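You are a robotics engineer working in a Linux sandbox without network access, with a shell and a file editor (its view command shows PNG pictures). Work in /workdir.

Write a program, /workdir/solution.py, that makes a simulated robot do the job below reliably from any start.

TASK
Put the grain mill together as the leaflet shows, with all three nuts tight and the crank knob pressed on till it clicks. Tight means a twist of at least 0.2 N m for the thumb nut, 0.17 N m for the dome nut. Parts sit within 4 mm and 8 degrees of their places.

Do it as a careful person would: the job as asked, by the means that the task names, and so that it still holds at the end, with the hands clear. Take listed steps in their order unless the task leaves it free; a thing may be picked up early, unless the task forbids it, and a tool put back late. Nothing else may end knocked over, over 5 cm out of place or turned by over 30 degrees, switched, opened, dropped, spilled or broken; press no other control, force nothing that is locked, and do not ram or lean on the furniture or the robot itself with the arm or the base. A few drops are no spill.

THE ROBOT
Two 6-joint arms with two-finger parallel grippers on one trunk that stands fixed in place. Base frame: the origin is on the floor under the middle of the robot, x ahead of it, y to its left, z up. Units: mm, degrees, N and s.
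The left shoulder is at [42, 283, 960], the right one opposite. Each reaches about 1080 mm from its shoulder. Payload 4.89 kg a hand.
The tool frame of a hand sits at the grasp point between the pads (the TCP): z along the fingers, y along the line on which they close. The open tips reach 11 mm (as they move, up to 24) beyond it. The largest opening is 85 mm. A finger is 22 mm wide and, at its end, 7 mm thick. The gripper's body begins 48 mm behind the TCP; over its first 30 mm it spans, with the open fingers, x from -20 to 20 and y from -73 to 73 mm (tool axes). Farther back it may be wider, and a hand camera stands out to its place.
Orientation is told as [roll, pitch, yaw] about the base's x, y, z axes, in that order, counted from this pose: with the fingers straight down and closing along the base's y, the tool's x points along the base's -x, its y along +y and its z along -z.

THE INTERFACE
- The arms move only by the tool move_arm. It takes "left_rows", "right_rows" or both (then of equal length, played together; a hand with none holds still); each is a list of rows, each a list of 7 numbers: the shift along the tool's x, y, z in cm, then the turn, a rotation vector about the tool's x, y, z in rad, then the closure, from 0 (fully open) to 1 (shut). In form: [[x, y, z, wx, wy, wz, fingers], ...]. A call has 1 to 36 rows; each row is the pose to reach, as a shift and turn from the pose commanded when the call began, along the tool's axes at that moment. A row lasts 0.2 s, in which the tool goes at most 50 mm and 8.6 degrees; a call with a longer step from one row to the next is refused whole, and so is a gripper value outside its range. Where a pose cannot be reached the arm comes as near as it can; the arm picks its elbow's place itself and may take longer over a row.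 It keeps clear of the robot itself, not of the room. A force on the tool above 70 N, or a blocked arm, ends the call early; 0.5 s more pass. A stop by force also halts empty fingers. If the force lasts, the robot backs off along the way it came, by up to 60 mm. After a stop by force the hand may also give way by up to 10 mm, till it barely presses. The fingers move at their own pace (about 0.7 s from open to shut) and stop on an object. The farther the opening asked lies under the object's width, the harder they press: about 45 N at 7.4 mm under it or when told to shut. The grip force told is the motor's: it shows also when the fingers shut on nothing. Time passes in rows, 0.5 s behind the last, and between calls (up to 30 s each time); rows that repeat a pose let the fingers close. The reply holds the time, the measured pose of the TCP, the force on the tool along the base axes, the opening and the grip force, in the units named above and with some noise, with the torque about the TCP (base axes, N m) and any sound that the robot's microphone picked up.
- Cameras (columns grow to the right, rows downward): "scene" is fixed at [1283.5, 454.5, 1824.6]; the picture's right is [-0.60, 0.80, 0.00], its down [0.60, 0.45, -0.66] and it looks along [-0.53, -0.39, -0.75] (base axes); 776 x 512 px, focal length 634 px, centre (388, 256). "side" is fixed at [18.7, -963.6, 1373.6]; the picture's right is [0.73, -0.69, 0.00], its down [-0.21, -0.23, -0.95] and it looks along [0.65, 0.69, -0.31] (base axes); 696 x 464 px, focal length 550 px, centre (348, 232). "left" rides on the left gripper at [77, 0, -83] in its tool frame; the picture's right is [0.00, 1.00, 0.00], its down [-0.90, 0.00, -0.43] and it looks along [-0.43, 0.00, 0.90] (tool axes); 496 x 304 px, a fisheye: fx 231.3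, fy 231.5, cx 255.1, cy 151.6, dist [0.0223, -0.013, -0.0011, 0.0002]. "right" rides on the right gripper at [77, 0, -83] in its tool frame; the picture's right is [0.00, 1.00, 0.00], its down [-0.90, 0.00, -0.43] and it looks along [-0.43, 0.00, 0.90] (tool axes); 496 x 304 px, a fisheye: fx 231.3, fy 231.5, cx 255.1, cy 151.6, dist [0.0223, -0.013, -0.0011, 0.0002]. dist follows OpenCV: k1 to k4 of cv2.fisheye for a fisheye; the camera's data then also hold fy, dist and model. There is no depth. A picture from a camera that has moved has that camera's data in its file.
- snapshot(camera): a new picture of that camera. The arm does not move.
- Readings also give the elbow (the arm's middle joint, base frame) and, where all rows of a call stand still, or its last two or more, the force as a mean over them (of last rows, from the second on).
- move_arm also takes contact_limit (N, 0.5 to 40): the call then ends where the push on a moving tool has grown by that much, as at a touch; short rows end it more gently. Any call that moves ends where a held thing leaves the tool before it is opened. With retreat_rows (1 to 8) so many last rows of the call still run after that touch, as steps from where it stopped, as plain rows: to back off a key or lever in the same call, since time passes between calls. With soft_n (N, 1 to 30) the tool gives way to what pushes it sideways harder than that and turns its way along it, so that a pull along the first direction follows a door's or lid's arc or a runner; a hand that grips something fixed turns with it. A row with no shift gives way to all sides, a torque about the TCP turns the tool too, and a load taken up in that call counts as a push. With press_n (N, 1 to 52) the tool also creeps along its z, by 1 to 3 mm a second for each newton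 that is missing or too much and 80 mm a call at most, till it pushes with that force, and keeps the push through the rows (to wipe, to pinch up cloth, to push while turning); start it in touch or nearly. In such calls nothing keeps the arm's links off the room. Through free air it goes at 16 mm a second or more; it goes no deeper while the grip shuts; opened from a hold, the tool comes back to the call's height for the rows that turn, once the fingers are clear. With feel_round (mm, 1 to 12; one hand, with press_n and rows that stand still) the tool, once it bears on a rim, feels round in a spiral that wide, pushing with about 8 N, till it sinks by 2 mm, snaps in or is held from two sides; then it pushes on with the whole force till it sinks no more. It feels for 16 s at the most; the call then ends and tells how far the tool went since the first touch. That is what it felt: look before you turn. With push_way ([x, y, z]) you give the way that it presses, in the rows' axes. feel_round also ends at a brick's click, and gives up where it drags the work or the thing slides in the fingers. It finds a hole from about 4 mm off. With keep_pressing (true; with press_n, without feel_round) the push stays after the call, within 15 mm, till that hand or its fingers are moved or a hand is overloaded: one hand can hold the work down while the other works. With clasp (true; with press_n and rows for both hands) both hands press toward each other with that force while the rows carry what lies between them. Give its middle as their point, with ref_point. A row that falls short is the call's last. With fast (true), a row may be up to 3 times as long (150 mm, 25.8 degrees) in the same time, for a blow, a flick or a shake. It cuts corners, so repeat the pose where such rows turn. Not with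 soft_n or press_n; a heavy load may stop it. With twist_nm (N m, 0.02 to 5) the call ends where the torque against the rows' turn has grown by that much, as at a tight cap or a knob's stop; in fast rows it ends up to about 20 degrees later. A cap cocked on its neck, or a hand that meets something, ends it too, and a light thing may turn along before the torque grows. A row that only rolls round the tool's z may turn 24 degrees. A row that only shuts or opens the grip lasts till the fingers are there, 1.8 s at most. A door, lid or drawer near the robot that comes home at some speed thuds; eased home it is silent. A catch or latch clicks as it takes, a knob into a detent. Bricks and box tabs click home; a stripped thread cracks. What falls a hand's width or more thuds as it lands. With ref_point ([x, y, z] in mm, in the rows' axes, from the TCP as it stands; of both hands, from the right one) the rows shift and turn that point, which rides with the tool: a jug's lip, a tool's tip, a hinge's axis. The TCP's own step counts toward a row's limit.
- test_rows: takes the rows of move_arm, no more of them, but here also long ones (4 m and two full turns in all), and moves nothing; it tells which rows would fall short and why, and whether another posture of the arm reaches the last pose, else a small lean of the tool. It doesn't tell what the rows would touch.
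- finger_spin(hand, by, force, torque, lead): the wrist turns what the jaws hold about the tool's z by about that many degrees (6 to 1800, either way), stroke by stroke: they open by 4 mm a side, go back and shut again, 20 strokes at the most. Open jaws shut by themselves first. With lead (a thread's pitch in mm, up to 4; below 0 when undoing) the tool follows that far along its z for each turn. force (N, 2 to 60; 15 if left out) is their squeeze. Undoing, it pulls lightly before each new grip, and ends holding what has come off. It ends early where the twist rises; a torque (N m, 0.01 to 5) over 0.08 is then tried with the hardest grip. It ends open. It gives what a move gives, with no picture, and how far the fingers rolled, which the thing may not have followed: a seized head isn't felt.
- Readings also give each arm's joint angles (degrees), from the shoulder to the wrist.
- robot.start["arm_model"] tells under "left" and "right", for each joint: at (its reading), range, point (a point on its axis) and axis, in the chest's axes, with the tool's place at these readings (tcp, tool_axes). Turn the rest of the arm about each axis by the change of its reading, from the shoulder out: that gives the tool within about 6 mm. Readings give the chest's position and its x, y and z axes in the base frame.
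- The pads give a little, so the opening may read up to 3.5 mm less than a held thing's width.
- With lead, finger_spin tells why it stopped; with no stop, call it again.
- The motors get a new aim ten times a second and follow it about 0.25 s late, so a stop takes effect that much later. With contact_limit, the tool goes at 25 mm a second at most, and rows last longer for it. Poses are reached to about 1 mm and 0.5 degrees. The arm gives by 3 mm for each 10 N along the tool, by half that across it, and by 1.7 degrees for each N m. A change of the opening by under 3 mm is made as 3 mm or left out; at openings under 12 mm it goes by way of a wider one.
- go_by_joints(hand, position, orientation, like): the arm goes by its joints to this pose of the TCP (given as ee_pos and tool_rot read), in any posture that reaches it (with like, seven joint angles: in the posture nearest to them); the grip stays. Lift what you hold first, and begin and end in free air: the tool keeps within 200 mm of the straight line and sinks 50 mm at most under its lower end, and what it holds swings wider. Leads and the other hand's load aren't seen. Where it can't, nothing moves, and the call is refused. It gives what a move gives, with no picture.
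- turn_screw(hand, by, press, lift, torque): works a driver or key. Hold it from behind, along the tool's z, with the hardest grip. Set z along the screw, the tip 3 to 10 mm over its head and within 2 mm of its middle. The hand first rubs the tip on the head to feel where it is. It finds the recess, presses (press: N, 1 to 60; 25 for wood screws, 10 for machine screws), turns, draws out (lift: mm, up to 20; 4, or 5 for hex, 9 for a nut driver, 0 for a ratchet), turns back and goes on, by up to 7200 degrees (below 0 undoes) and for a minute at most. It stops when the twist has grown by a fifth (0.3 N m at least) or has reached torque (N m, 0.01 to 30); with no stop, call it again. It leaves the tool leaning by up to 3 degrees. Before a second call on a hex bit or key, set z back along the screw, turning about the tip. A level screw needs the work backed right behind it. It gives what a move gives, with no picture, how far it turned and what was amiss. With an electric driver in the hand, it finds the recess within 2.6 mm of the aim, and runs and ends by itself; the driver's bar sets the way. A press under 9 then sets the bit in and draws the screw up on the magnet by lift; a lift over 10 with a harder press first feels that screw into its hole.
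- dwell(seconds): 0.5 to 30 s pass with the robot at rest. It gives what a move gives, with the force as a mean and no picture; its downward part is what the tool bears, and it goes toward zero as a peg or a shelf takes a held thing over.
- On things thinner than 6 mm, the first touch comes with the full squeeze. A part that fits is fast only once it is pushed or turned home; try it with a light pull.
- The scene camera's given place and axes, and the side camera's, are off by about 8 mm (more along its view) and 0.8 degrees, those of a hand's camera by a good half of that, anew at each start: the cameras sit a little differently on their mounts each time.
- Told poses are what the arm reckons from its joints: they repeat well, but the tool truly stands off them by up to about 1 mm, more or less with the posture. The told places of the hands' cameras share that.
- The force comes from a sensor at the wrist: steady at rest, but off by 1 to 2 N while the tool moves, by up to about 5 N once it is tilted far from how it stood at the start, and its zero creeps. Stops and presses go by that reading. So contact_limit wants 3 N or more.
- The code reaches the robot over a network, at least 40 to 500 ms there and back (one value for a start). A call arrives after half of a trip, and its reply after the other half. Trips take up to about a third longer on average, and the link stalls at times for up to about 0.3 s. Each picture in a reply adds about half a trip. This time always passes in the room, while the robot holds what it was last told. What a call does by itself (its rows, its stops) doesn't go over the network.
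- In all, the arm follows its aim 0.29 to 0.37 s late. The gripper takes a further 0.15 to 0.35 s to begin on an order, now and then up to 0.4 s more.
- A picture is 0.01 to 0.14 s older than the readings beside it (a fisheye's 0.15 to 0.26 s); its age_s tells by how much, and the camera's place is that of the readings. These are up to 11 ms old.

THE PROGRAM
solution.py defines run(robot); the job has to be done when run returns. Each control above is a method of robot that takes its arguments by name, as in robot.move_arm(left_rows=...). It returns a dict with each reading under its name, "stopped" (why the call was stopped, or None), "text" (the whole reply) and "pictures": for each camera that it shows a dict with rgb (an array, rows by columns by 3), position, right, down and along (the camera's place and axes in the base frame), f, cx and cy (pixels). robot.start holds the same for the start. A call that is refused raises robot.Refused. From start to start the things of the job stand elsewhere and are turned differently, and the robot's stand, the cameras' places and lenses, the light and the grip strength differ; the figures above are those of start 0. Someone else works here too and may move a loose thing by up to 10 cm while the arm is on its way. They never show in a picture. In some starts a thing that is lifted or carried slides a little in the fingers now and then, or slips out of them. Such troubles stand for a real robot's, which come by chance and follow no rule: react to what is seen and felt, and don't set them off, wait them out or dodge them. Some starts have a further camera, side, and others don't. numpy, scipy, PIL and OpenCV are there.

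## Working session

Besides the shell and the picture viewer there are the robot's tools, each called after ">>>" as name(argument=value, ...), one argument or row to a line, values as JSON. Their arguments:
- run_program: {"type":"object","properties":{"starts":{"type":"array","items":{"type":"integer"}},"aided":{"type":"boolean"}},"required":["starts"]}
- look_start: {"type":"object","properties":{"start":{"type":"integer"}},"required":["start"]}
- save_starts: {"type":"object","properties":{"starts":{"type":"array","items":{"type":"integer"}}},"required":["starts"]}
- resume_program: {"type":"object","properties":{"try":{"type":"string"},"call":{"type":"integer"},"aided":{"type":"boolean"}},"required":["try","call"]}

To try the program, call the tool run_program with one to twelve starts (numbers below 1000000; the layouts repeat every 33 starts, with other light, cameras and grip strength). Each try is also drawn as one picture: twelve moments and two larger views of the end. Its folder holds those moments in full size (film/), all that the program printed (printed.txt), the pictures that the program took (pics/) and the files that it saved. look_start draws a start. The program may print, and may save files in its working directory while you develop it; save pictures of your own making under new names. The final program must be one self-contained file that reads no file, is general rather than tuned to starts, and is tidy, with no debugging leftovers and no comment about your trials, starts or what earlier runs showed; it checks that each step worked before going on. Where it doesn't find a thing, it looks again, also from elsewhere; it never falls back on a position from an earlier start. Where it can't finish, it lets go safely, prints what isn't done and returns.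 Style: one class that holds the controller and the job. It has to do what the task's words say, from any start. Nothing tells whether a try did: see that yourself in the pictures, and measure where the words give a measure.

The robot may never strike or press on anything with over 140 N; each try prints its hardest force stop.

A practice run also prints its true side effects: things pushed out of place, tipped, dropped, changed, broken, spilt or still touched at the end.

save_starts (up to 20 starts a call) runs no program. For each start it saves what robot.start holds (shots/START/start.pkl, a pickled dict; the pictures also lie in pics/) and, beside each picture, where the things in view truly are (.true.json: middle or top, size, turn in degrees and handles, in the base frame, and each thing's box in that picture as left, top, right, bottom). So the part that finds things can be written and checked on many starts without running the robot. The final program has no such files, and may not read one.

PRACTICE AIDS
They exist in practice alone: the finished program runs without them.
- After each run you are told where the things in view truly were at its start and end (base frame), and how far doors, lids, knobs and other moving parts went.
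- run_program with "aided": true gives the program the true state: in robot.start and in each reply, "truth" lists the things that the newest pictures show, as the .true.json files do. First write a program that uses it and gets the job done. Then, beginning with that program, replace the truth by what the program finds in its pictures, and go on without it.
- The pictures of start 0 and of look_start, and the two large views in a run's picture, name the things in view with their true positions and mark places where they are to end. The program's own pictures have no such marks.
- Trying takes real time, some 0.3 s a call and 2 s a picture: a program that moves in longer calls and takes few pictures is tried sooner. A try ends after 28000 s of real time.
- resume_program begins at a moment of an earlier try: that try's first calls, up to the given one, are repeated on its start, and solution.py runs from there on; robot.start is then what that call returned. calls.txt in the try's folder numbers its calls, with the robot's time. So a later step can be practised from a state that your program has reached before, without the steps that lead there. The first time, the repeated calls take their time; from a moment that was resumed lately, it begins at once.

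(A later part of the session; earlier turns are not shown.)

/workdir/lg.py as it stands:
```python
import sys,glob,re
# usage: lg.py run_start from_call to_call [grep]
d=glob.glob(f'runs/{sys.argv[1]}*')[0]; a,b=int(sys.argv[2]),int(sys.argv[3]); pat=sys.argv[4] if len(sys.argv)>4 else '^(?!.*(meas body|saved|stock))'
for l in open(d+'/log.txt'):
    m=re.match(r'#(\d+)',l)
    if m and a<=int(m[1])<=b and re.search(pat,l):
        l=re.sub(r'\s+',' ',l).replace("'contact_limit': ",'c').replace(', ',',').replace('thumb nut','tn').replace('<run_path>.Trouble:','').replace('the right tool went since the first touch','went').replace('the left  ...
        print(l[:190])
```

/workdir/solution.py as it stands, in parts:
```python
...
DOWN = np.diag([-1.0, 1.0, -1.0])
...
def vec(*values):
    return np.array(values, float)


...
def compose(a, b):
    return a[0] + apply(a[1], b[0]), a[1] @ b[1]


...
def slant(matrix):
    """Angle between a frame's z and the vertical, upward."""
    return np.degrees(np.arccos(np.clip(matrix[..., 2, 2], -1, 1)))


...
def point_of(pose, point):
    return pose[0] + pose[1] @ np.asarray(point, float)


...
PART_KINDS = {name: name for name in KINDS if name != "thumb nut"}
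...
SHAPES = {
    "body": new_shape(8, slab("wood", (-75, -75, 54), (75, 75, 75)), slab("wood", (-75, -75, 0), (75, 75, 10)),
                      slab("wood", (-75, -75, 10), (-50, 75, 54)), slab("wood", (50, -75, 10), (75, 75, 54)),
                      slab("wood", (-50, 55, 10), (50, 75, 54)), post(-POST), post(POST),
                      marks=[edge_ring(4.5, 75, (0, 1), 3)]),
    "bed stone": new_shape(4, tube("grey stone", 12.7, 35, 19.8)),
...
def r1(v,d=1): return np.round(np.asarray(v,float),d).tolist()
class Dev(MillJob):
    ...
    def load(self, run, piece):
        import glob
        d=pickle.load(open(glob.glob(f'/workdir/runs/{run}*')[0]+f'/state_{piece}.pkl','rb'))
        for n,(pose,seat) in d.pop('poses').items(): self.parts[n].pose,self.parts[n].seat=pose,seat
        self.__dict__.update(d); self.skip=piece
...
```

```bash
cd /workdir && python lg.py 029_start7 350 510 | cut -c1-170
```

```text
#353 t921 confirm bushing True 2 0.39 err [0.4,-0.8,-0.8] tilt 0/0 yaw -2/9 
#355 t926 plan plan_step right -8.1 cost 1.0 play 14 tilt 15 drop 1.5 err [0.3,-0.4,-0.6] tilt 0/0 yaw -2/9 
#356 t929 r {c8} [253.4,-103.3,35.0] F [1.2,0.0,0.6] Mz 0.0 op 36.7 0.0 q 3 
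#360 t937 gauge SLID [-1.5,0.0,2.6] [0.2,-3.0,-0.0] 0.42 err [0.9,2.6,-3.5] tilt 3/1 yaw 92/103 
#360 t937 meas spindle focus 1 0.37 [-0.5,0.4,0.0] [-0.0,-0.0,0.0] err [0.8,-0.1,0.5] tilt 0/0 yaw -43/-133 
#362 t940 gauge [-0.0,0.0,0.1] [0.1,0.1,-0.0] 0.46 err [0.4,2.4,-3.0] tilt 0/4 yaw 92/103 
#362 t940 meas spindle focus 2 0.46 [-0.8,1.1,0.0] [-0.0,-0.0,-0.0] err [0.9,0.5,0.5] tilt 0/0 yaw -43/-133 
#363 t949 r {c5} [-1.6,0.3,174.3] F [1.0,0.2,-0.6] Mz 0.04 op 23.8 22.8 q -73 
#364 t950 r {c5} [-1.6,0.3,174.3] F [1.1,0.1,-0.7] Mz 0.05 op 23.8 23.2 q -73 
#369 t961 meas bushing 2 0.67 [-0.5,-1.5,-2.3] [-2.6,-0.7,-0.0] err [0.5,0.2,-2.0] tilt 3/0 yaw 92/105 
#369 t961 == 15 mount_part collar cpu 124 
#373 t969 confirm collar True 2 0.58 err [0.4,-0.1,-1.2] tilt 1/0 yaw -0/-90 
#375 t975 plan plan_step right -8.5 cost 2.0 play 14 tilt 1 drop 0 err [0.4,-0.0,0.3] tilt 1/0 yaw -1/-90 
#376 t978 r {c8} [319.2,-13.7,41.6] F [-0.1,-0.1,0.2] Mz 0.03 op 32.8 0.0 q 5 
#380 t985 gauge [-0.1,0.0,-0.1] [0.0,-0.3,0.0] 0.53 err [0.0,0.9,-1.0] tilt 0/0 yaw 17/-60 
#380 t985 meas spindle focus 1 0.35 [0.6,0.0,0.0] [0.0,0.0,-0.0] err [-0.7,0.1,-0.5] tilt 0/0 yaw -43/-133 
#382 t988 gauge [-0.0,0.1,-0.0] [-0.1,-0.5,0.0] 0.54 err [0.3,-0.1,-1.0] tilt 0/0 yaw 17/-60 
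#382 t988 meas spindle focus 2 0.35 [1.1,0.6,0.0] [-0.0,0.0,-0.0] err [-0.0,0.2,-0.5] tilt 0/0 yaw -43/-133 
#383 t996 r {c5} [0.2,1.5,193.6] F [0.2,-0.2,0.8] Mz 0.03 op 19.4 22.7 q 6 STOP 32 (right) 
#388 t1006 meas collar 2 0.65 [0.8,-1.0,-1.4] [-0.8,-0.2,0.0] err [0.2,-0.3,-1.5] tilt 1/0 yaw 17/-59 
#388 t1006 == 16 mount_part crank cpu 128 
#392 t1013 confirm crank True 2 0.52 err [0.4,0.2,-1.8] tilt 0/0 yaw -0/0 
#394 t1018 plan plan_step right -1.6 cost 0.0 play 14 tilt 0 drop 0 err [0.6,0.1,-0.1] tilt 0/0 yaw 0/0 
#395 t1022 r {c8} [198.2,-1.6,40.7] F [0.3,0.2,0.6] Mz 0.02 op 35.6 0.0 q 6 
#399 t1029 gauge [0.3,0.2,0.2] [-0.2,0.2,0.1] 0.52 err [0.4,0.7,-0.1] tilt 0/0 yaw -43/-43 
#399 t1029 meas spindle focus 1 0.53 [-0.4,0.1,-0.0] [-0.0,-0.0,-0.0] err [-0.8,0.8,-0.5] tilt 0/0 yaw -43/-133 
#401 t1032 gauge [0.2,0.2,0.2] [-0.5,0.0,0.1] 0.50 err [0.5,0.6,0.1] tilt 0/1 yaw -43/-43 
#401 t1032 meas spindle focus 2 0.54 [-0.1,0.1,-0.0] [-0.0,-0.0,0.0] err [-0.8,0.8,-0.5] tilt 0/0 yaw -43/-133 
#402 t1036 r {c5} [-0.6,-0.6,234.5] F [0.9,0.1,-1.1] Mz 0.0 op 22.0 22.8 q 63 STOP 10 (right) 
#403 t1039 r {'press_n': 3.2} [-0.1,-0.0,215.7] F [0.6,-0.3,-0.6] Mz 0.03 op 22.0 22.2 q 63 
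#404 t1041 r {c5} [-0.5,-0.4,212.5] F [0.8,-0.1,0.0] Mz 0.02 op 22.0 23.3 q 63 STOP 7 (right) 
#409 t1049 meas crank 2 0.64 [0.5,0.4,0.2] [2.5,0.4,-0.4] err [-0.3,0.1,-1.0] tilt 7/7 yaw -43/-43 
#409 t1049 == 17 mount_dome_nut cpu 132 
#413 t1058 confirm dome nut True 2 0.34 err [0.2,0.3,-0.5] tilt 0/0 yaw -3/-90 
#415 t1062 plan plan_step right -7.0 cost 1.0 play 14 tilt 15 drop 0 err [0.2,0.2,0.9] tilt 0/0 yaw -3/-90 
#416 t1065 r {c8} [314.2,35.2,38.0] F [0.6,0.0,0.5] Mz 0.0 op 37.1 0.0 q 70 
#419 t1071 r {} [237.4,31.4,125.8] F [1.1,-0.7,0.5] Mz -0.01 op 0.0 17.7 q 70 STOP 5 (right hand): the held thing left the tool 
#419 t1071 !!!! CLEAR  the dome nut slipped out of the fingers 
#426 t1084 HUNT dome nut 0 err [66.4,6.4,-4.9] tilt 60/90 yaw 2/-55 
#430 t1097 confirm dome nut False 2 0.08 err [66.4,6.4,-4.9] tilt 60/90 yaw 2/-55 
#438 t1114 HUNT dome nut 1 err [1.6,-0.7,-0.8] tilt 0/90 yaw -0/-55 
#442 t1139 confirm dome nut True 2 0.25 err [1.4,1.2,-1.0] tilt 0/90 yaw -0/-55 
#444 t1145 plan plan_step right -4.7 cost 0.0 play 14 tilt 0 drop 0 err [1.3,1.2,-1.2] tilt 0/90 yaw -0/-55 
#445 t1148 r {c8} [273.7,97.1,35.7] F [0.8,-0.2,-0.1] Mz 0.03 op 38.2 0.0 q -6 
#446 t1150 !!!! CLEAR  the grip on the dome nut missed 
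#452 t1164 confirm dome nut True 2 0.24 err [1.3,0.5,-1.8] tilt 0/90 yaw -3/-55 
#454 t1168 plan plan_step right -5.7 cost 1.0 play 14 tilt 15 drop 0 err [1.7,0.9,-1.2] tilt 0/90 yaw -3/-55 
#455 t1171 r {c8} [274.3,94.3,38.3] F [0.8,0.4,0.0] Mz -0.01 op 37.1 0.1 q 25 
#459 t1178 gauge SLID [-2.8,0.1,0.2] [0.1,-25.1,-0.0] 0.33 err [4.4,1.8,-1.1] tilt 25/90 yaw 2/-23 
#459 t1178 meas spindle focus 1 0.56 [0.7,-0.2,0.0] [0.0,0.0,-0.0] err [-1.2,-0.2,-0.5] tilt 0/1 yaw -43/-133 
#461 t1181 gauge SLID [-0.7,-0.1,8.2] [-0.1,-2.6,-0.0] 0.43 err [2.8,2.2,-11.0] tilt 3/80 yaw 2/-30 
#461 t1181 meas spindle focus 2 0.57 [0.7,-0.3,0.0] [0.0,0.0,-0.0] err [-1.2,-0.2,-0.5] tilt 0/1 yaw -43/-133 
#463 t1187 r {c5} [0.6,0.3,223.0] F [0.2,0.1,-0.7] Mz 0.04 op 20.9 23.0 q 19 
#466 t1191 caught False [[651.3,-20.5,1177.2],[649.0,-24.0,1177.1],[650.2,-22.2,1176.9]] 
#467 t1195 r {'press_n': 2.6} [1.3,-0.6,219.5] F [-3.4,-0.3,3.5] Mz 0.03 op 20.9 22.7 q 19 
#470 t1199 caught True [[649.3,-21.4,1172.6],[648.7,-23.4,1172.5],[649.5,-22.6,1172.8]] 
#475 t1208 meas dome nut 2 0.26 [2.1,-0.1,-3.7] [-1.9,-6.8,0.0] err [19.1,-1.1,91.0] tilt 7/125 yaw 2/-56 
#479 t1216 meas dome nut 4 0.26 [0.3,-0.0,-2.0] [-0.3,-1.2,-0.0] err [18.6,-1.0,92.7] tilt 1/125 yaw 2/-56 
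#479 t1216 meas dome nut 4 0.20 [-0.2,0.2,5.2] [-4.0,0.8,0.0] err [18.5,-0.2,99.9] tilt 4/125 yaw 2/-56 
#479 t1216 meas dome nut 4 0.23 [-0.2,-0.9,7.6] [-8.6,0.7,0.0] err [18.5,-0.4,102.3] tilt 9/125 yaw 2/-56 
#479 t1216 meas dome nut 4 0.22 [-0.3,0.0,13.0] [-1.3,-1.3,-0.0] err [18.0,-0.8,107.8] tilt 2/125 yaw 2/-56 
#479 t1216 meas dome nut 4 0.20 [-0.2,0.3,20.5] [5.0,-0.6,0.0] err [18.3,-1.6,115.2] tilt 5/125 yaw 2/-56 
#479 t1216 !!!! CLEAR  the dome nut is not in its seat 
#486 t1237 HUNT dome nut 0 err [107.2,-75.5,-130.2] tilt 49/125 yaw 15/-56 
#490 t1250 confirm dome nut False 2 0.06 err [107.2,-75.5,-130.2] tilt 49/125 yaw 15/-56 
#498 t1266 HUNT dome nut 1 err [186.7,-249.3,-134.4] tilt 0/125 yaw -0/-56 
#502 t1287 confirm dome nut True 2 0.25 err [183.5,-248.3,-127.8] tilt 44/125 yaw 9/-56 
#502 t1287 plan plan_step NONE 
#502 t1287 !!!! CLEAR  there is no room to grip the dome nut 
#503 t1294 !!!! CLEAR NoneType: None 
```

```bash
cd /workdir && python lg.py 029_start12 119 140 | cut -c1-170; python lg.py 029_start12 182 240 | cut -c1-170;  python lg.py 029_start12 372 505 | cut -c1-150
```

```text
#120 t346 meas runner stone 2 0.52 [0.5,0.8,0.3] [0.3,1.1,7.9] err [-1.1,-0.8,0.3] tilt 1/0 yaw 51/-117 
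#120 t346 spin runner stone 154.0 err [-1.0,-1.8,-0.0] tilt 0/0 yaw 63/-117 
#120 t346 == 6 mount_part spindle cpu 79 
#124 t354 confirm spindle True 2 0.32 err [0.8,-2.0,0.9] tilt 0/0 yaw -0/-90 
#126 t357 plan plan_step left -2.6 cost 2.0 play 24 tilt 30 drop 0 err [-1.4,-0.5,1.6] tilt 0/0 yaw -0/-90 
#127 t361 l {c8} [-277.7,44.9,163.9] F [4.0,-1.3,1.4] Mz 0.12 op 34.0 0.1 q 8 
#131 t368 gauge [0.0,0.2,0.1] [-0.3,-0.6,0.1] 0.45 err [-1.0,-0.9,1.4] tilt 1/0 yaw -27/-117 
#131 t368 meas runner stone focus 1 0.63 [0.8,0.7,-0.0] [0.0,0.0,0.0] err [-0.1,-1.4,-0.0] tilt 0/0 yaw 63/-117 
#133 t372 gauge [0.0,0.3,0.0] [-0.4,-0.5,0.2] 0.48 err [-0.3,-0.8,1.5] tilt 0/1 yaw -27/-117 
#133 t372 meas runner stone focus 2 0.68 [0.8,0.6,-0.0] [0.0,-0.0,0.0] err [-0.2,-1.4,-0.0] tilt 0/0 yaw 63/-117 
#134 t379 l {c5} [-0.8,-0.1,59.3] F [2.9,-2.3,2.3] Mz 0.05 op 10.0 26.6 q 3 STOP 29 (left) 
#139 t387 meas spindle 2 0.59 [0.8,0.2,1.7] [0.0,-0.9,-0.0] err [-1.3,-0.5,2.2] tilt 1/0 yaw -28/-117 
#139 t387 == 7 mount_part feed cone cpu 81 
#182 t504 meas casing 2 0.58 [-0.5,-0.8,0.1] [-0.5,0.4,0.0] err [-0.5,-0.9,0.1] tilt 1/0 yaw -32/-115 
#182 t504 == 9 mount_part hopper cpu 86 
#186 t513 confirm hopper True 2 0.53 err [-0.6,-0.5,0.3] tilt 0/0 yaw 0/82 
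#188 t517 plan plan_step left -2.7 cost 2.0 play 12 tilt 30 drop 0 err [-0.4,-0.7,0.8] tilt 0/0 yaw 0/82 
#189 t521 l {c8} [-500.6,-51.3,82.3] F [4.9,-1.2,1.8] Mz 0.15 op 16.0 0.0 q -7 
#193 t530 gauge [-0.0,0.0,-0.1] [-0.6,0.3,0.3] 0.16 err [3.9,-0.1,7.1] tilt 1/7 yaw -46/29 
#193 t530 meas casing focus 1 0.49 [-1.3,0.0,-0.0] [0.0,-0.0,-0.0] err [0.2,-1.1,-0.0] tilt 0/0 yaw -32/-115 
#195 t534 gauge [0.0,0.0,0.0] [-0.4,0.0,0.2] 0.15 err [4.0,0.2,7.0] tilt 0/7 yaw -47/29 
#195 t534 meas casing focus 2 0.54 [-1.1,-0.2,-0.0] [0.0,0.0,0.0] err [-0.0,-1.3,-0.0] tilt 0/0 yaw -32/-115 
#196 t542 l {c5} [0.3,-0.6,126.6] F [2.5,-3.2,1.4] Mz 0.02 op 3.6 23.5 q -14 STOP 34 (left) 
#197 t546 l {'press_n': 3.4} [-0.2,-0.6,127.0] F [1.8,-4.4,1.3] Mz 0.01 op 3.2 22.3 q -14 
#198 t551 l {'press_n': 3.4} [0.4,-0.3,125.8] F [2.1,-5.2,1.2] Mz 0.0 op 3.2 22.4 q -14 
#199 t558 l {'press_n': 3.4} [0.1,-0.4,125.5] F [3.4,-3.4,1.1] Mz 0.01 op 3.2 22.4 q -14 
#200 t566 l {'press_n': 3.4} [0.3,0.4,125.1] F [3.9,-3.7,1.6] Mz -0.01 op 3.2 22.9 q -14 
#201 t568 l {c5} [0.4,0.8,123.5] F [3.5,-4.1,1.5] Mz 0.0 op 3.2 23.2 q -14 STOP 6 (left) 
#202 t571 l {'press_n': 3.4} [0.2,0.5,124.7] F [3.2,-3.7,2.3] Mz 0.02 op 2.7 22.8 q -14 
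#203 t577 l {'press_n': 3.4} [0.0,0.9,124.8] F [3.0,-4.9,2.1] Mz -0.03 op 3.2 22.9 q -14 
#204 t583 l {'press_n': 3.4} [-0.0,0.4,125.0] F [2.6,-3.7,4.0] Mz 0.02 op 2.7 22.0 q -14 
#205 t591 l {'press_n': 3.4} [0.3,0.9,125.6] F [2.8,-4.6,1.5] Mz -0.01 op 3.2 22.6 q -14 
#206 t593 l {c5} [0.7,0.3,125.1] F [1.9,-3.7,2.2] Mz 0.04 op 2.7 22.1 q -14 STOP 5 (left) 
#209 t600 gauge SLID [5.5,-0.0,2.3] [1.0,3.4,-0.6] 0.42 err [2.7,-1.0,-1.2] tilt 4/5 yaw -47/31 
#209 t600 meas casing focus 1 0.48 [-1.5,0.4,-0.0] [-0.0,-0.0,-0.0] err [0.1,-0.7,-0.0] tilt 0/0 yaw -32/-117 
#211 t604 gauge [0.1,-0.1,0.1] [0.3,0.0,-0.2] 0.46 err [2.4,-0.7,-1.1] tilt 0/1 yaw -47/31 
#211 t604 meas casing focus 2 0.57 [-1.4,0.2,-0.0] [-0.0,0.0,-0.0] err [-0.1,-0.8,-0.0] tilt 0/0 yaw -32/-117 
#212 t613 l {c5} [-0.7,-1.2,120.2] F [3.4,-3.6,2.2] Mz 0.01 op 2.7 22.9 q -14 
#213 t615 l {c5} [-1.1,-1.0,116.6] F [3.0,-3.0,3.0] Mz 0.0 op 3.2 22.6 q -14 STOP 7 (left) 
#218 t624 meas hopper 2 0.62 [-1.1,-1.1,0.7] [-0.3,0.3,0.0] err [-0.5,-1.0,1.2] tilt 0/0 yaw -47/31 
#218 t624 == 10 mount_part bridge cpu 91 
#223 t638 confirm bridge True 2 0.58 err [-0.1,-0.1,-0.5] tilt 0/0 yaw -0/0 
#225 t645 plan plan_step right -5.5 cost 2.0 play 14 tilt 30 drop 0 err [-0.1,-0.2,-0.4] tilt 0/0 yaw -0/0 
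#226 t648 r {c8} [142.1,-17.8,41.3] F [2.1,-0.1,-0.5] Mz 0.11 op 38.8 0.0 q 8 
#230 t658 gauge [-0.1,0.0,-0.1] [0.1,0.2,-0.1] 0.47 err [-0.5,0.3,-0.1] tilt 1/1 yaw 88/88 
#232 t662 gauge [-0.1,-0.0,-0.1] [0.1,0.2,0.0] 0.48 err [-0.4,0.1,-0.2] tilt 0/1 yaw 88/88 
#234 t670 r {c5} [-0.2,0.7,174.7] F [0.4,0.3,1.1] Mz -0.04 op 26.0 26.9 q -81 STOP 30 (right) 
#239 t679 meas bridge 2 0.61 [-0.9,-0.2,0.1] [0.1,-0.7,0.2] err [-0.1,-1.1,0.1] tilt 1/0 yaw 89/89 
#239 t679 == 11 mount_thumb_nut first tn False cpu 95 
#372 t1072 meas first tn 2 0.59 [-0.6,0.2,-0.6] [0.7,2.1,0.0] err [0.2,0.0,-0.3] tilt 2/0 yaw -91/143 
#372 t1072 == 14 mount_part bushing cpu 104 
#376 t1082 confirm bushing True 2 0.52 err [-0.1,-0.1,0.2] tilt 0/0 yaw -0/-133 
#379 t1092 plan plan_step right -6.7 cost 1.0 play 14 tilt 15 drop 1.5 err [0.0,-0.1,-0.2] tilt 0/0 yaw -0/-133 
#380 t1095 r {c8} [245.7,-31.6,42.6] F [0.1,-0.2,-0.3] Mz 0.05 op 36.7 0.1 q 81 
#384 t1103 gauge [-0.3,0.1,-0.3] [0.4,0.3,-0.1] 0.41 err [0.0,-0.2,-0.7] tilt 1/1 yaw -57/-112 
#384 t1103 meas spindle focus 1 0.41 [-0.6,0.4,-0.0] [0.0,-0.0,-0.0] err [-0.6,0.1,0.5] tilt 0/0 yaw -27/-117 
#386 t1106 gauge [-0.4,0.1,-0.4] [0.4,0.3,-0.1] 0.43 err [0.4,0.3,-0.2] tilt 0/0 yaw -57/-112 
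#386 t1106 meas spindle focus 2 0.44 [0.1,-0.1,-0.0] [0.0,-0.0,0.0] err [-0.3,-0.6,0.5] tilt 0/0 yaw -27/-117 
#387 t1115 r {c5} [-0.0,0.2,176.2] F [0.0,-0.1,0.7] Mz 0.07 op 24.0 26.9 q 82 
#388 t1117 r {c5} [0.0,0.2,176.1] F [0.6,-0.3,0.3] Mz 0.08 op 24.0 27.3 q 82 STOP 4 (right) 
#393 t1129 meas bushing 2 0.65 [0.1,1.5,0.9] [4.6,-1.7,0.0] err [0.3,-0.2,1.2] tilt 5/0 yaw -57/-111 
#393 t1129 == 15 mount_part collar cpu 107 
#397 t1139 confirm collar True 2 0.70 err [-0.3,-0.1,0.2] tilt 0/0 yaw -0/115 
#399 t1146 plan plan_step right -8.1 cost 2.0 play 14 tilt 0 drop 0 err [-0.3,-0.1,-0.6] tilt 0/0 yaw -0/115 
#400 t1149 r {c8} [337.7,-88.9,40.8] F [-0.4,0.0,-0.5] Mz 0.03 op 32.8 0.0 q -2 
#404 t1157 gauge [-0.3,0.0,-0.3] [-0.1,-0.1,0.0] 0.51 err [-0.5,0.1,0.0] tilt 0/0 yaw 18/146 
#404 t1157 meas spindle focus 1 0.42 [0.3,1.0,0.0] [-0.0,0.0,0.0] err [1.5,0.6,0.5] tilt 0/0 yaw -27/-117 
#406 t1160 gauge [-0.3,0.0,-0.3] [-0.0,-0.1,0.0] 0.50 err [0.2,-0.2,-0.4] tilt 0/0 yaw 18/146 
#406 t1160 meas spindle focus 2 0.44 [0.3,0.9,0.0] [-0.0,0.0,0.0] err [1.6,0.6,0.5] tilt 0/0 yaw -27/-117 
#407 t1168 r {c5} [-0.3,0.8,194.8] F [-0.4,0.0,0.5] Mz 0.03 op 19.6 27.2 q 1 STOP 31 (right) 
#412 t1178 meas collar 2 0.68 [1.3,0.4,-0.6] [0.4,-0.2,-0.0] err [-0.3,0.4,-0.8] tilt 0/0 yaw 18/146 
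#412 t1178 == 16 mount_part crank cpu 111 
#416 t1186 confirm crank True 2 0.61 err [-0.1,0.6,0.1] tilt 9/9 yaw 18/18 
#418 t1191 plan plan_step right -2.5 cost 1.0 play 14 tilt 7 drop 0 err [0.1,0.6,-0.3] tilt 9/9 yaw 18/18 
#419 t1195 r {c8} [200.7,67.7,38.3] F [0.1,-0.2,-0.5] Mz 0.03 op 35.5 0.0 q -18 
#423 t1203 gauge [-0.2,0.0,-0.1] [-0.2,0.1,0.1] 0.52 err [-0.3,0.5,-0.5] tilt 0/0 yaw 63/63 
#423 t1203 meas spindle focus 1 0.53 [0.6,-0.3,-0.0] [0.0,0.0,-0.0] err [-0.6,-1.8,-0.5] tilt 0/1 yaw -28/-117 
#425 t1206 gauge [-0.2,0.1,-0.1] [-0.3,0.1,0.2] 0.46 err [0.2,0.1,-0.1] tilt 0/0 yaw 62/62 
#425 t1206 meas spindle focus 2 0.46 [0.1,-0.0,0.0] [-0.0,0.0,-0.0] err [-0.2,-0.4,-0.5] tilt 0/1 yaw -27/-117 
#427 t1213 r {c5} [0.1,0.2,214.1] F [0.1,0.0,-0.5] Mz 0.02 op 21.9 26.9 q -44 STOP 21 (right) 
#432 t1222 meas crank 2 0.64 [0.2,-0.5,1.1] [0.6,0.8,0.1] err [-0.4,-0.0,0.7] tilt 7/7 yaw 63/63 
#432 t1222 == 17 mount_dome_nut cpu 115 
#436 t1232 confirm dome nut True 2 0.43 err [-0.3,-0.2,1.2] tilt 0/0 yaw 0/92 
#438 t1238 plan plan_step right -3.4 cost 0.0 play 14 tilt 0 drop 0 err [-0.3,-0.2,-0.0] tilt 0/0 yaw 0/92 
#439 t1241 r {c8} [205.9,-15.3,34.9] F [-0.4,-0.2,-0.4] Mz 0.02 op 37.2 0.2 q 2 
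#443 t1249 gauge SLID [-1.8,0.1,1.3] [-0.1,-0.4,0.0] 0.51 err [0.9,1.0,-1.6] tilt 0/0 yaw 18/110 
#443 t1249 meas spindle focus 1 0.58 [0.0,0.3,-0.0] [-0.0,0.0,-0.0] err [-0.1,0.1,-0.5] tilt 0/0 yaw -27/-117 
#445 t1252 gauge [-0.1,0.0,-0.1] [-0.1,-0.1,-0.0] 0.45 err [1.1,0.5,-1.6] tilt 0/1 yaw 18/110 
#445 t1252 meas spindle focus 2 0.58 [0.1,0.4,0.0] [-0.0,0.0,0.0] err [-0.1,0.1,-0.5] tilt 0/0 yaw -27/-117 
#446 t1257 r {c5} [-0.4,0.8,227.8] F [-0.4,0.3,0.2] Mz 0.03 op 24.0 27.0 q 1 STOP 15 (right) 
#449 t1261 caught False [[649.9,-70.3,1171.2],[647.7,-72.4,1171.9],[648.7,-71.5,1171.5]] 
#450 t1265 r {'press_n': 2.8} [-0.3,0.5,227.8] F [-0.3,-0.1,1.8] Mz 0.0 op 24.0 26.9 q 1 
#451 t1270 r {'press_n': 2.8} [-0.1,0.5,227.8] F [0.1,-0.2,1.6] Mz 0.01 op 24.0 26.8 q 1 
#452 t1277 r {'press_n': 2.8} [-0.5,0.8,227.6] F [0.5,-0.2,2.2] Mz 0.01 op 24.0 26.9 q 1 
#453 t1285 r {'press_n': 2.8} [-0.0,0.6,227.5] F [0.4,-0.2,2.5] Mz 0.0 op 24.0 26.6 q 2 
#454 t1286 r {c5} [0.2,0.2,227.5] F [0.2,0.1,0.8] Mz 0.01 op 24.0 26.7 q 2 STOP 5 (right) 
#457 t1291 caught False [[650.1,-70.0,1171.1],[647.3,-72.8,1171.4],[648.9,-71.1,1170.8]] 
#460 t1295 gauge SLID [1.3,-0.1,0.3] [-0.1,10.9,0.0] 0.53 err [4.6,1.2,-8.2] tilt 11/7 yaw 18/113 
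#460 t1295 meas spindle focus 1 0.18 [1.0,-1.0,0.0] [0.0,0.0,-0.0] err [-5.3,-4.2,-21.5] tilt 0/7 yaw -25/-116 
#462 t1298 gauge [-0.0,-0.1,-0.0] [0.1,-0.0,-0.0] 0.33 err [7.8,2.9,-7.6] tilt 1/17 yaw 20/115 
#462 t1298 meas spindle focus 2 0.31 [0.4,0.1,0.0] [-0.0,0.0,0.0] err [-0.1,-3.2,-16.5] tilt 0/3 yaw -25/-114 
#464 t1302 r {c5} [0.3,0.7,240.7] F [-0.1,0.1,-0.8] Mz 0.04 op 24.0 27.5 q -1 STOP 3 (right) 
#465 t1305 r {'press_n': 9.8} [0.1,-0.2,234.4] F [-1.8,-0.9,8.9] Mz 0.04 op 24.0 27.2 q -2 
#466 t1307 r {c5} [0.1,-0.4,234.4] F [0.1,0.0,1.5] Mz 0.03 op 24.0 26.7 q -2 STOP 5 (right) 
#469 t1311 caught False [[655.5,-72.8,1178.3],[654.1,-74.6,1178.5],[654.9,-73.2,1178.7]] 
#470 t1315 r {'press_n': 9.8} [-0.2,-0.3,233.7] F [-1.7,-0.6,10.3] Mz 0.04 op 24.0 26.8 q -1 
#471 t1320 r {'press_n': 9.8} [-0.3,-0.4,233.7] F [-0.4,0.5,10.2] Mz 0.02 op 24.0 26.6 q -1 
#472 t1327 r {'press_n': 9.8} [-0.1,-0.2,233.8] F [-0.9,0.7,8.4] Mz 0.05 op 24.0 26.8 q -1 
#473 t1335 r {'press_n': 9.8} [-0.4,-0.1,233.7] F [-1.2,0.2,8.2] Mz 0.04 op 24.0 26.7 q -1 
#474 t1337 r {c5} [-0.5,-0.1,234.2] F [-0.1,0.0,1.8] Mz 0.04 op 24.0 26.8 q -1 STOP 5 (right) 
#477 t1341 caught False [[655.9,-72.4,1178.3],[653.8,-74.7,1178.3],[654.8,-73.4,1178.0]] 
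#480 t1345 gauge SLID [-1.5,-0.1,-0.4] [0.2,-12.3,-0.0] 0.40 err [11.4,3.9,-7.7] tilt 12/34 yaw 20/115 
#480 t1345 meas spindle focus 1 0.26 [-0.2,0.9,0.0] [-0.0,-0.0,-0.0] err [1.0,1.6,-16.5] tilt 0/4 yaw -25/-118 
#482 t1349 gauge [0.0,-0.1,0.0] [-0.0,0.1,-0.0] 0.29 err [9.4,3.5,-9.5] tilt 0/21 yaw 20/115 
#482 t1349 meas spindle focus 2 0.24 [-0.0,0.9,0.0] [-0.0,-0.0,-0.0] err [0.9,1.5,-16.5] tilt 0/4 yaw -25/-118 
#484 t1352 r {c5} [-1.2,-0.2,237.7] F [-0.4,-0.2,-0.1] Mz 0.02 op 24.0 27.2 q -1 STOP 6 (right) 
#485 t1356 r {'press_n': 2.7} [-0.7,0.4,237.5] F [-0.8,-0.9,2.1] Mz 0.02 op 24.0 26.6 q -1 
#486 t1361 r {'press_n': 2.7} [-0.2,0.5,237.5] F [-0.5,-0.8,1.7] Mz 0.02 op 24.0 26.6 q -1 
#487 t1368 r {'press_n': 2.7} [-0.1,-1.1,236.1] F [-6.2,-1.6,0.6] Mz 0.01 op 24.0 26.9 q -1 
#488 t1376 r {'press_n': 2.7} [-0.2,-0.6,236.0] F [-2.8,-1.9,1.1] Mz 0.02 op 24.0 26.7 q -1 
#489 t1378 r {c5} [-0.1,-0.7,235.9] F [-1.2,-0.7,0.6] Mz 0.02 op 24.0 26.9 q -1 STOP 5 (right) 
#492 t1382 caught True [[658.2,-68.1,1180.0],[656.8,-69.7,1180.1],[657.9,-68.2,1180.6]] 
#497 t1392 meas dome nut 2 0.26 [0.0,0.6,3.6] [-5.9,4.5,-0.0] err [20.3,17.4,93.3] tilt 7/100 yaw 20/47 
#501 t1399 meas dome nut 4 0.20 [0.3,0.0,3.7] [-2.8,-5.3,0.0] err [19.3,16.1,93.4] tilt 6/100 yaw 20/47 
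#501 t1399 meas dome nut 4 0.23 [-0.6,0.1,5.3] [-7.4,2.1,-0.0] err [19.5,17.1,95.0] tilt 8/100 yaw 20/47 
#501 t1399 meas dome nut 4 0.20 [1.4,0.7,9.8] [-1.8,-5.8,0.0] err [20.1,16.9,99.5] tilt 6/100 yaw 20/47 
#501 t1399 meas dome nut 4 0.22 [0.7,-1.2,14.2] [-4.0,-0.5,-0.0] err [20.8,15.6,103.9] tilt 4/100 yaw 20/47 
#501 t1399 meas dome nut 4 0.23 [-0.1,-0.5,22.6] [-6.4,-2.4,-0.0] err [19.4,16.2,112.2] tilt 7/100 yaw 20/47 
#501 t1399 !!!! CLEAR  the dome nut is not in its seat 
```

```bash
cd /workdir && cat dv.py | head -60; ls runs/*/metas.pkl; cat src/y_full.py; cat mk.sh
```

```text
import pickle,glob,time,sys
from solution import *
from mont import mont
from ds import hcat,vcat
STARTS=sorted(int(f[6:-4]) for f in glob.glob('views/*.pkl'))
T0=pickle.load(open('/workdir/truth0.pkl','rb'))
def tnames(tr):
    return Dev.truth(None,{'truth':tr})
def loadv(st):
    vs,M=pickle.load(open(f'views/{st}.pkl','rb')); T={}
    for v in vs: v.rgb=v.rgb.astype(np.float32); v.mount=M[v.hand]; develop(v,v.mount)
    for v in vs[::-1]: T.update(tnames(v.truth))
    T.update(tnames(T0[st%33]))
    if 'crank knob' in T: T['knob']=T['crank knob']
    return vs,T
def grid(v,c,half,n):
    a=unit(vec(*c)-v.eye[0]); r=unit(np.cross(a,UP)) if abs(a[2])<.995 else vec(0,-1,0); d=np.cross(a,r); g=np.linspace(-half,half,n)
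    return vec(*c)+g[None,:,None]*r+g[:,None,None]*d,(a,r,d)
def crop(v,c,half,n=160,gain=1.25,pts=None,cols=None):
    P,(a,r,d)=grid(v,c,half,n); im=sample(v.rgb,to_pixels(v.lens,v.eye,P),cv2.INTER_CUBIC)
    im=np.ascontiguousarray((255*(np.clip(im,0,255)/255)**(1/gain)).astype(np.uint8)[...,::-1])
    if pts is not None:
        q=pts-v.eye[0]; D=np.linalg.norm(vec(*c)-v.eye[0]); q=q/(q@a)[:,None]*D
        for k,(x,y) in enumerate(zip((q@r/half+1)/2*(n-1),(q@d/half+1)/2*(n-1))):
            if 0<=x<n-1 and 0<=y<n-1: im[int(round(y)),int(round(x))]=(0,255,0) if cols is None else cols[k]
    return im
def near(vs,c,k=1):
    out=[]
    for v in vs:
        u=to_pixels(v.lens,v.eye,vec(*c))
        if 40<u[0]<456 and 20<u[1]<(240 if 215<u[0]<295 else 165): out.append((np.linalg.norm(v.eye[0]-c),len(out),v))
    return [v for _,_,v in sorted(out)[:k]]
def S(vs): return [(v,v.eye) for v in vs]
def over(v,shape,pose,half,n=200,**k):
    p,d,s=outline(shape,seen_from(pose,v.eye[0])[None]); return crop(v,pose[0]+pose[1]@shape.centre,half,n,pts=carried(pose,p[s]),**k)
def shp(n): return SHAPES[PART_KINDS.get(n,n)]
def tpose(t): return (vec(t['centre'][0],t['centre'][1],t['foot_top_z'][0]),rot_z(t['yaw']))
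def ortho(vs,xr,yr,z,s=.5,st=20,gain=1.3):
    y,x=np.meshgrid(np.arange(yr[1],yr[0],-s),np.arange(xr[1],xr[0],-s)); G=np.stack([x,y,0*x+z],-1); I=[];W=[]
    for v in vs:
        u=to_pixels(v.lens,v.eye,G); I.append(sample(v.rgb,u,cv2.INTER_CUBIC)); W.append(sample(v.clear,u,0)*(300/np.linalg.norm(G-v.eye[0],axis=-1))**6)
    I=np.array(I);W=np.array(W)[...,None]; im=(I*W).sum(0)/(W.sum(0)+1e-9)
    im=np.ascontiguousarray((255*(np.clip(im,0,255)/255)**(1/gain)).astype(np.uint8)[...,::-1])
    for a in range(int(np.ceil(xr[0]/st))*st,xr[1],st):
        for b in range(int(np.ceil(yr[0]/st))*st,yr[1],st):
            q=(int((yr[1]-b)/s),int((xr[1]-a)/s)); cv2.circle(im,q,1,(0,255,0) if a%100 or b%100 else (0,0,255),-1)
            if a%100==0 and b%100==0: cv2.putText(im,f'{a},{b}',q,0,.35,(0,255,255))
    return im
runs/027_start20/metas.pkl
runs/027_start25/metas.pkl
runs/027_start5/metas.pkl
runs/027_start9/metas.pkl
runs/029_start12/metas.pkl
runs/029_start20/metas.pkl
runs/029_start29/metas.pkl
runs/029_start7/metas.pkl
def run(robot):
    j=Dev(robot)
    try: j.run()
    finally: j.dump()
#!/bin/bash
cd /workdir/src && cat a_geom.py b_parts.py $(ls c_*.py d_*.py 2>/dev/null) e_motion.py $(ls f_*.py g_*.py h_*.py 2>/dev/null) x_dev.py ${1:-y_full.py} > ../solution.py && cd .. && python3 -c "import solution"
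```

```bash
cd /workdir && export OMP_NUM_THREADS=1 && cat > slides.py <<'E'
import pickle,glob,sys
from solution import *
import solution
sys.modules['<run_path>']=solution
for f in sorted(glob.glob('runs/*/metas.pkl')):
    try: M=pickle.load(open(f,'rb'))
    except Exception as e: print(f,e); continue
    ref=None; last=None
    for m in M:
        if not m['held']: ref=None; continue
        name,pose=m['held']
        if ref is None: ref=pose
        ts=[t for n,t in m['truth'].items() if PART_KINDS.get(n)==PART_KINDS[name]]
        if not ts: continue
        sh=SHAPES[PART_KINDS[name]]; c=point_of(compose(m['tool'],ref),sh.centre); t=min(ts,key=lambda t:np.linalg.norm(vec(*t['centre'])-c))
        d=vec(*t['centre'])-c; dt=m['tool'][1].T@d
        if np.linalg.norm(d)>2 or abs(t['tilt']-slant(compose(m['tool'],ref)[1]))>2:
            print(f[5:-10],m['call'],name,'base',r1(d),'tool',r1(dt),'tilt',t['tilt'],round(slant(compose(m['tool'],ref)[1])),'lean',round(slant(m['tool'][1]@DOWN)),'op',m['opening'])
print(t)
E
python slides.py
```

```text
027_start25 145 casing base [-2.7, 2.1, -0.8] tool [3.3, 0.3, -1.0] tilt 1 0 lean 30 op 9.5
027_start25 147 casing base [-3.2, 2.0, -0.5] tool [3.5, -0.1, -1.4] tilt 1 1 lean 30 op 9.5
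027_start25 210 first thumb nut base [0.5, 1.6, 1.5] tool [-1.2, -0.4, -1.9] tilt 1 0 lean 15 op 26.0
027_start25 212 first thumb nut base [0.8, 2.5, 0.9] tool [-2.0, -0.7, -1.7] tilt 5 6 lean 21 op 26.0
027_start5 98 runner stone base [0.5, 2.4, -0.3] tool [1.3, 2.1, 0.3] tilt 1 1 lean 1 op 69.6
027_start5 146 feed cone base [0.4, 0.5, -0.7] tool [-0.1, -0.5, 0.8] tilt 0 2 lean 32 op 30.0
027_start5 148 feed cone base [-0.3, 0.0, -0.6] tool [-0.6, -0.0, 0.3] tilt 2 4 lean 34 op 30.0
027_start5 168 casing base [-0.3, 6.7, -3.1] tool [7.4, -0.2, -0.7] tilt 5 0 lean 30 op 10.1
027_start5 170 casing base [-0.9, 6.3, -3.5] tool [7.1, -1.0, -0.6] tilt 0 6 lean 34 op 10.1
027_start5 188 hopper base [1.1, 4.2, -0.4] tool [-3.1, 2.1, 2.2] tilt 0 0 lean 30 op 3.1
027_start5 190 hopper base [0.9, 3.4, -0.4] tool [-2.5, 1.6, 1.9] tilt 0 1 lean 29 op 3.1
027_start5 230 first thumb nut base [-0.6, 0.7, -0.6] tool [0.8, -0.1, 0.8] tilt 8 0 lean 15 op 26.4
027_start9 77 spring base [-0.1, -1.2, 1.6] tool [-1.5, -0.4, -1.3] tilt 1 1 lean 14 op 23.1
027_start9 117 spindle base [-1.7, -0.7, -0.9] tool [1.9, -0.9, -0.0] tilt 0 0 lean 30 op 9.9
029_start12 131 spindle base [1.1, 1.1, -1.5] tool [0.3, 1.5, 1.5] tilt 0 0 lean 30 op 10.0
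029_start12 172 casing base [-3.4, 1.9, -3.5] tool [5.1, -0.1, 1.1] tilt 4 0 lean 30 op 9.5
029_start12 174 casing base [-3.9, 2.1, -3.9] tool [5.8, -0.4, 1.1] tilt 2 2 lean 31 op 9.5
029_start12 193 hopper base [-3.9, 0.1, -7.0] tool [5.9, -2.8, 4.7] tilt 7 0 lean 30 op 4.1
029_start12 195 hopper base [-4.0, -0.2, -7.0] tool [5.8, -3.0, 4.8] tilt 7 0 lean 30 op 4.1
029_start12 209 hopper base [-5.2, 3.5, -3.6] tool [7.1, -1.3, 0.0] tilt 5 1 lean 30 op 3.2
029_start12 211 hopper base [-4.7, 3.1, -4.0] tool [6.7, -1.4, 0.3] tilt 1 3 lean 33 op 3.2
029_start12 460 dome nut base [-4.2, -1.0, 6.6] tool [4.4, 0.3, -6.5] tilt 7 1 lean 1 op 24.0
029_start12 462 dome nut base [-7.0, -2.7, 6.1] tool [6.2, -0.1, -7.4] tilt 17 11 lean 11 op 24.0
029_start12 480 dome nut base [-9.3, -3.2, 6.8] tool [8.5, 0.2, -8.5] tilt 34 10 lean 10 op 24.0
029_start12 482 dome nut base [-7.5, -3.0, 8.2] tool [8.4, -0.2, -7.9] tilt 21 2 lean 2 op 24.0
029_start20 188 hopper base [-1.2, -1.0, -1.4] tool [1.2, -1.5, 1.0] tilt 1 0 lean 30 op 4.7
029_start20 190 hopper base [-1.0, -1.7, -2.2] tool [1.1, -2.0, 1.9] tilt 1 1 lean 30 op 4.7
029_start20 225 bridge base [-0.5, -1.9, 15.0] tool [2.0, -0.5, -15.0] tilt 27 0 lean 15 op 25.9
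029_start20 227 bridge base [0.2, 3.9, 14.5] tool [2.1, 0.1, -14.8] tilt 5 22 lean 7 op 25.9
029_start20 241 bridge base [-0.2, 0.8, 25.7] tool [-2.2, -0.3, -25.6] tilt 25 22 lean 7 op 25.9
029_start20 243 bridge base [-0.2, 1.0, 25.6] tool [-2.3, -0.2, -25.5] tilt 25 22 lean 7 op 25.9
029_start7 168 casing base [-1.9, -1.1, -5.8] tool [3.9, -1.9, 4.4] tilt 4 0 lean 30 op 9.7
029_start7 170 casing base [-2.2, -0.9, -5.5] tool [4.0, -2.1, 4.0] tilt 2 2 lean 30 op 9.7
029_start7 459 dome nut base [-1.7, -1.6, 1.7] tool [1.2, -1.5, -2.1] tilt 90 0 lean 15 op 26.3
029_start7 461 dome nut base [-0.8, -2.1, 2.1] tool [1.2, -2.1, -1.9] tilt 80 25 lean 10 op 26.3
{'name': 'dome nut', 'centre': [642.0, -24.0, 1171.0], 'size': [24.0, 24.0, 21.0], 'yaw': -30.0, 'tilt': 80, 'foot_top_z': [1152.0, 1189.0]}
```

```bash
cd /workdir && ls runs/029_start7 | head -40; cat trc.py; grep -n "tn\|thumb" runs/029_start12/log.txt | sed -n 1,40p | cut -c1-150 | grep meas
```

```text
calls.txt
film
film.png
log.txt
metas.pkl
pics
printed.txt
solution.py
state_1.pkl
state_10.pkl
state_11.pkl
state_12.pkl
state_13.pkl
state_14.pkl
state_15.pkl
state_16.pkl
state_17.pkl
state_2.pkl
state_3.pkl
state_4.pkl
state_5.pkl
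state_6.pkl
state_7.pkl
state_8.pkl
state_9.pkl
trace.pkl
import pickle,glob,sys
from solution import *
d=glob.glob(f'runs/{sys.argv[1]}*')[0]; a,b=int(sys.argv[2]),int(sys.argv[3])
for c,ctl,ar,s in pickle.load(open(d+'/trace.pkl','rb')):
    if a<=c<=b:
        for h in SIDE:
            if h+'_rows' in ar:
                R=np.array(ar[h+'_rows']); print(c,f"t{s['time_s']:.0f}",h[0],len(R),r1(R[-1,:3]*10),r1(np.degrees(R[-1,3:6]),0),'->',s[h+'_ee_pos'],r1(s[h+'_tool_rot'],0),'op',s[h+'_opening'],'q',r1(s[h+'_joint angles'],0),(s['stopped'] or '')[:200], Dev.extra(Record(state=s))[:200])
178:#261 t727   meas first thumb nut  2 0.61 [0.5, 0.1, -0.3] [1.5, -0.0, 0.0] err [-0.1, -0.6, -0.4] tilt 1/0 yaw -137/-138
180:#264 t736   meas first thumb nut  1 0.58 [0.8, -0.7, 0.0] [-0.0, -0.0, -0.0] err [0.0, -1.0, -0.1] tilt 0/0 yaw -136/-138
191:#287 t820   meas first thumb nut  2 0.59 [0.0, -0.1, -0.0] [0.7, 0.4, -0.0] err [0.0, 0.2, 0.3] tilt 1/0 yaw -92/150
206:#310 t869   meas second thumb nut  2 0.66 [-0.1, 0.1, 0.2] [-0.3, -0.0, 0.0] err [0.3, -0.3, 0.0] tilt 0/0 yaw -16/80
208:#313 t877   meas second thumb nut  1 0.59 [-0.5, -0.3, 0.0] [-0.0, 0.0, 0.0] err [-0.0, -0.7, -0.1] tilt 0/0 yaw -16/80
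223:#346 t1000   meas second thumb nut  2 0.54 [-0.4, -0.2, -0.3] [-0.6, 0.9, 0.0] err [-0.3, 0.7, 0.1] tilt 1/0 yaw -91/57
227:#350 t1007   meas first thumb nut  2 0.61 [0.0, 0.1, 0.4] [1.7, -0.2, -0.0] err [0.1, -0.4, 0.7] tilt 2/0 yaw -91/151
229:#353 t1016   meas first thumb nut  1 0.53 [0.1, -0.4, 0.0] [-0.0, -0.0, 0.0] err [0.3, -0.9, 0.4] tilt 0/0 yaw -91/151
237:#372 t1072   meas first thumb nut  2 0.59 [-0.6, 0.2, -0.6] [0.7, 2.1, 0.0] err [0.2, 0.0, -0.3] tilt 2/0 yaw -91/143
```

```bash
cd /workdir && python lg.py 029_start12 260 372 'twist|press_n' | cut -c1-150; cat src/y_exp.py; ls runs | tr '\n' ' '
```

```text
#268 t746 r {'twist_nm': 0.16} [62.1,-1.1,219.9] F [-0.9,0.1,-0.5] Mz 0.03 op 26.0 26.7 q 160 
#270 t756 r {'twist_nm': 0.16} [61.9,-1.1,218.4] F [-1.2,0.4,-0.6] Mz 0.02 op 26.0 26.8 q 160 
#272 t765 r {'twist_nm': 0.16} [61.9,-0.9,217.6] F [-0.6,0.3,-0.8] Mz 0.02 op 26.0 26.5 q 160 
#274 t774 r {'twist_nm': 0.16} [61.9,-0.9,216.1] F [-0.4,0.4,-0.8] Mz 0.03 op 26.0 26.8 q 160 
#276 t784 r {'twist_nm': 0.16} [61.7,-0.7,215.4] F [-0.3,0.0,-0.7] Mz 0.02 op 26.0 27.1 q 160 
#278 t793 r {'twist_nm': 0.16} [62.0,-1.0,214.0] F [-0.8,0.7,-1.0] Mz 0.02 op 26.0 26.6 q 160 
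#280 t802 r {'twist_nm': 0.16} [61.7,-1.0,213.7] F [0.3,-0.2,2.5] Mz 0.02 op 26.0 26.4 q 160 
#282 t810 r {'twist_nm': 0.16} [61.4,-1.0,213.3] F [-0.3,0.3,-1.1] Mz -0.03 op 26.0 27.0 q -100 STOP 5 (right hand): the torque grew by the amount ask
#317 t888 r {'twist_nm': 0.16} [-61.8,-0.6,220.2] F [-0.7,-0.3,-0.1] Mz 0.02 op 26.0 26.6 q 160 
#319 t897 r {'twist_nm': 0.16} [-62.0,-0.7,218.7] F [-0.6,-0.1,-0.5] Mz 0.02 op 26.0 27.5 q 160 
#321 t906 r {'twist_nm': 0.16} [-61.8,-0.6,217.8] F [-0.8,-0.1,-0.8] Mz 0.02 op 26.0 27.5 q 160 
#323 t916 r {'twist_nm': 0.16} [-61.7,-0.8,216.4] F [-0.8,0.1,-0.5] Mz 0.03 op 26.0 26.6 q 160 
#325 t925 r {'twist_nm': 0.16} [-61.9,-0.8,215.5] F [-0.9,-0.3,-1.0] Mz 0.02 op 26.0 26.1 q 160 
#327 t934 r {'twist_nm': 0.16} [-61.8,-0.7,214.3] F [-1.0,-0.2,-1.1] Mz 0.02 op 26.0 26.8 q 160 
#329 t944 r {'twist_nm': 0.16} [-61.6,-0.6,213.6] F [-0.5,-0.2,-0.7] Mz -0.12 op 26.0 26.4 q 126 STOP 15 (right hand): the torque grew by the amount a
#331 t960 r {'twist_nm': 0.28} [-62.0,-0.6,213.2] F [0.0,-0.2,-0.6] Mz 0.17 op 26.0 27.2 q 104 
#333 t974 r {'twist_nm': 0.28} [-62.0,-0.5,212.3] F [-0.4,-0.1,-0.2] Mz 0.18 op 26.0 26.8 q 105 
#340 t989 r {'press_n': 49.4,'keep_pressing': True} [-61.2,-0.5,223.6] F [0.3,-1.2,47.7] Mz 0.04 op 0.0 16.8 q -120 
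#341 t990 r {'press_n': 50,'twist_nm': 0.28} [-61.4,-0.3,223.8] F [-2.4,-0.4,4.2] Mz 0.0 op 0.0 19.2 q -118 STOP 3 (right hand): the torque grew by th
#357 t1032 r {'twist_nm': 0.28} [61.8,-0.4,212.9] F [-0.5,0.1,-0.2] Mz 0.18 op 26.0 27.0 q 105 
#359 t1047 r {'twist_nm': 0.28} [61.8,-0.3,211.8] F [-0.2,-0.3,-0.4] Mz 0.19 op 26.0 27.3 q 105 
#366 t1062 r {'press_n': 49.4,'keep_pressing': True} [62.4,-0.7,223.6] F [-3.8,-4.2,49.9] Mz 0.01 op 0.0 16.4 q -120 
#367 t1063 r {'press_n': 50,'twist_nm': 0.28} [61.9,0.0,223.8] F [-2.6,-0.3,2.9] Mz 0.02 op 0.0 19.2 q -118 STOP 3 (right hand): the torque grew by th
def run(robot):
    j=Dev(robot); h=min(SIDE,key=lambda h:abs(j.opening(h)-26.2)); j.closure[h]=1.0
    def show(tag):
        r=robot.snapshot(camera=h); T=r['truth'] if isinstance(r['truth'],list) else r['truth']['things']
        p=j.pose(h)[0]
        t=min([t for t in T if 'thumb' in t['name']],key=lambda t:np.linalg.norm(vec(*t['centre'])-p)); b=[t for t in T if 'body' in t['name']][0]
        post=min([vec(*b['centre'])+rot_z(b['yaw'])@vec(s*62,0,0) for s in(1,-1)],key=lambda q:np.linalg.norm(q-p))
        print(tag,f"t{j.state['time_s']:.0f}",'off',r1((vec(*t['centre'])-post)[:2]),'foot',r1(vec(*t['foot_top_z'])-915),'tilt',t['tilt'],'body',b['centre'],b['yaw'],'tcp',r1(p),'F',j.state[h+'_force'],(j.state['stopped'] or '')[:70],j.extra()[-40:])
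        return t
    t=show('start'); print(t)
    j.press(h,8,3,feel_round=3); show('feel1')
    j.press(h,8,3,feel_round=3); show('feel2')
    j.press(h,6,3,feel_round=1.5); show('feel3')
    j.shift(h,1.5*UP); a=j.aim[h]
    for d in ((1.5,0,0),(-1.5,0,0),(0,1.5,0),(0,-1.5,0),(0,0,0)):
        j.glide({h:(a[0]+d,a[1])},rest=3); show(str(d))
    j.set_jaws([h],35); show('open')
004_start0 005_start0 006_start1 006_start11 006_start12 006_start18 006_start2 006_start32 007_start0 007_start15 007_start2 007_start32 008_start9 009_start9 010_start9 011_start9 012_start9 013_start9 014_start9 015_start9 016_start9 017_start9 018_start9 019_start9 020_start9 021_start9 022_start9 023_start0 023_start2 024_start33 024_start36 024_start45 024_start51 025_start34 025_start35 025_start37 025_start38 025_start39 025_start40 025_start41 025_start42 025_start43 025_start44 025_start46 025_start47 026_start48 026_start49 026_start50 026_start52 026_start53 026_start54 026_start55 026_start57 026_start58 026_start60 026_start61 026_start62 027_start20 027_start25 027_start5 027_start9 028_start5 029_start12 029_start20 029_start29 029_start7 
```

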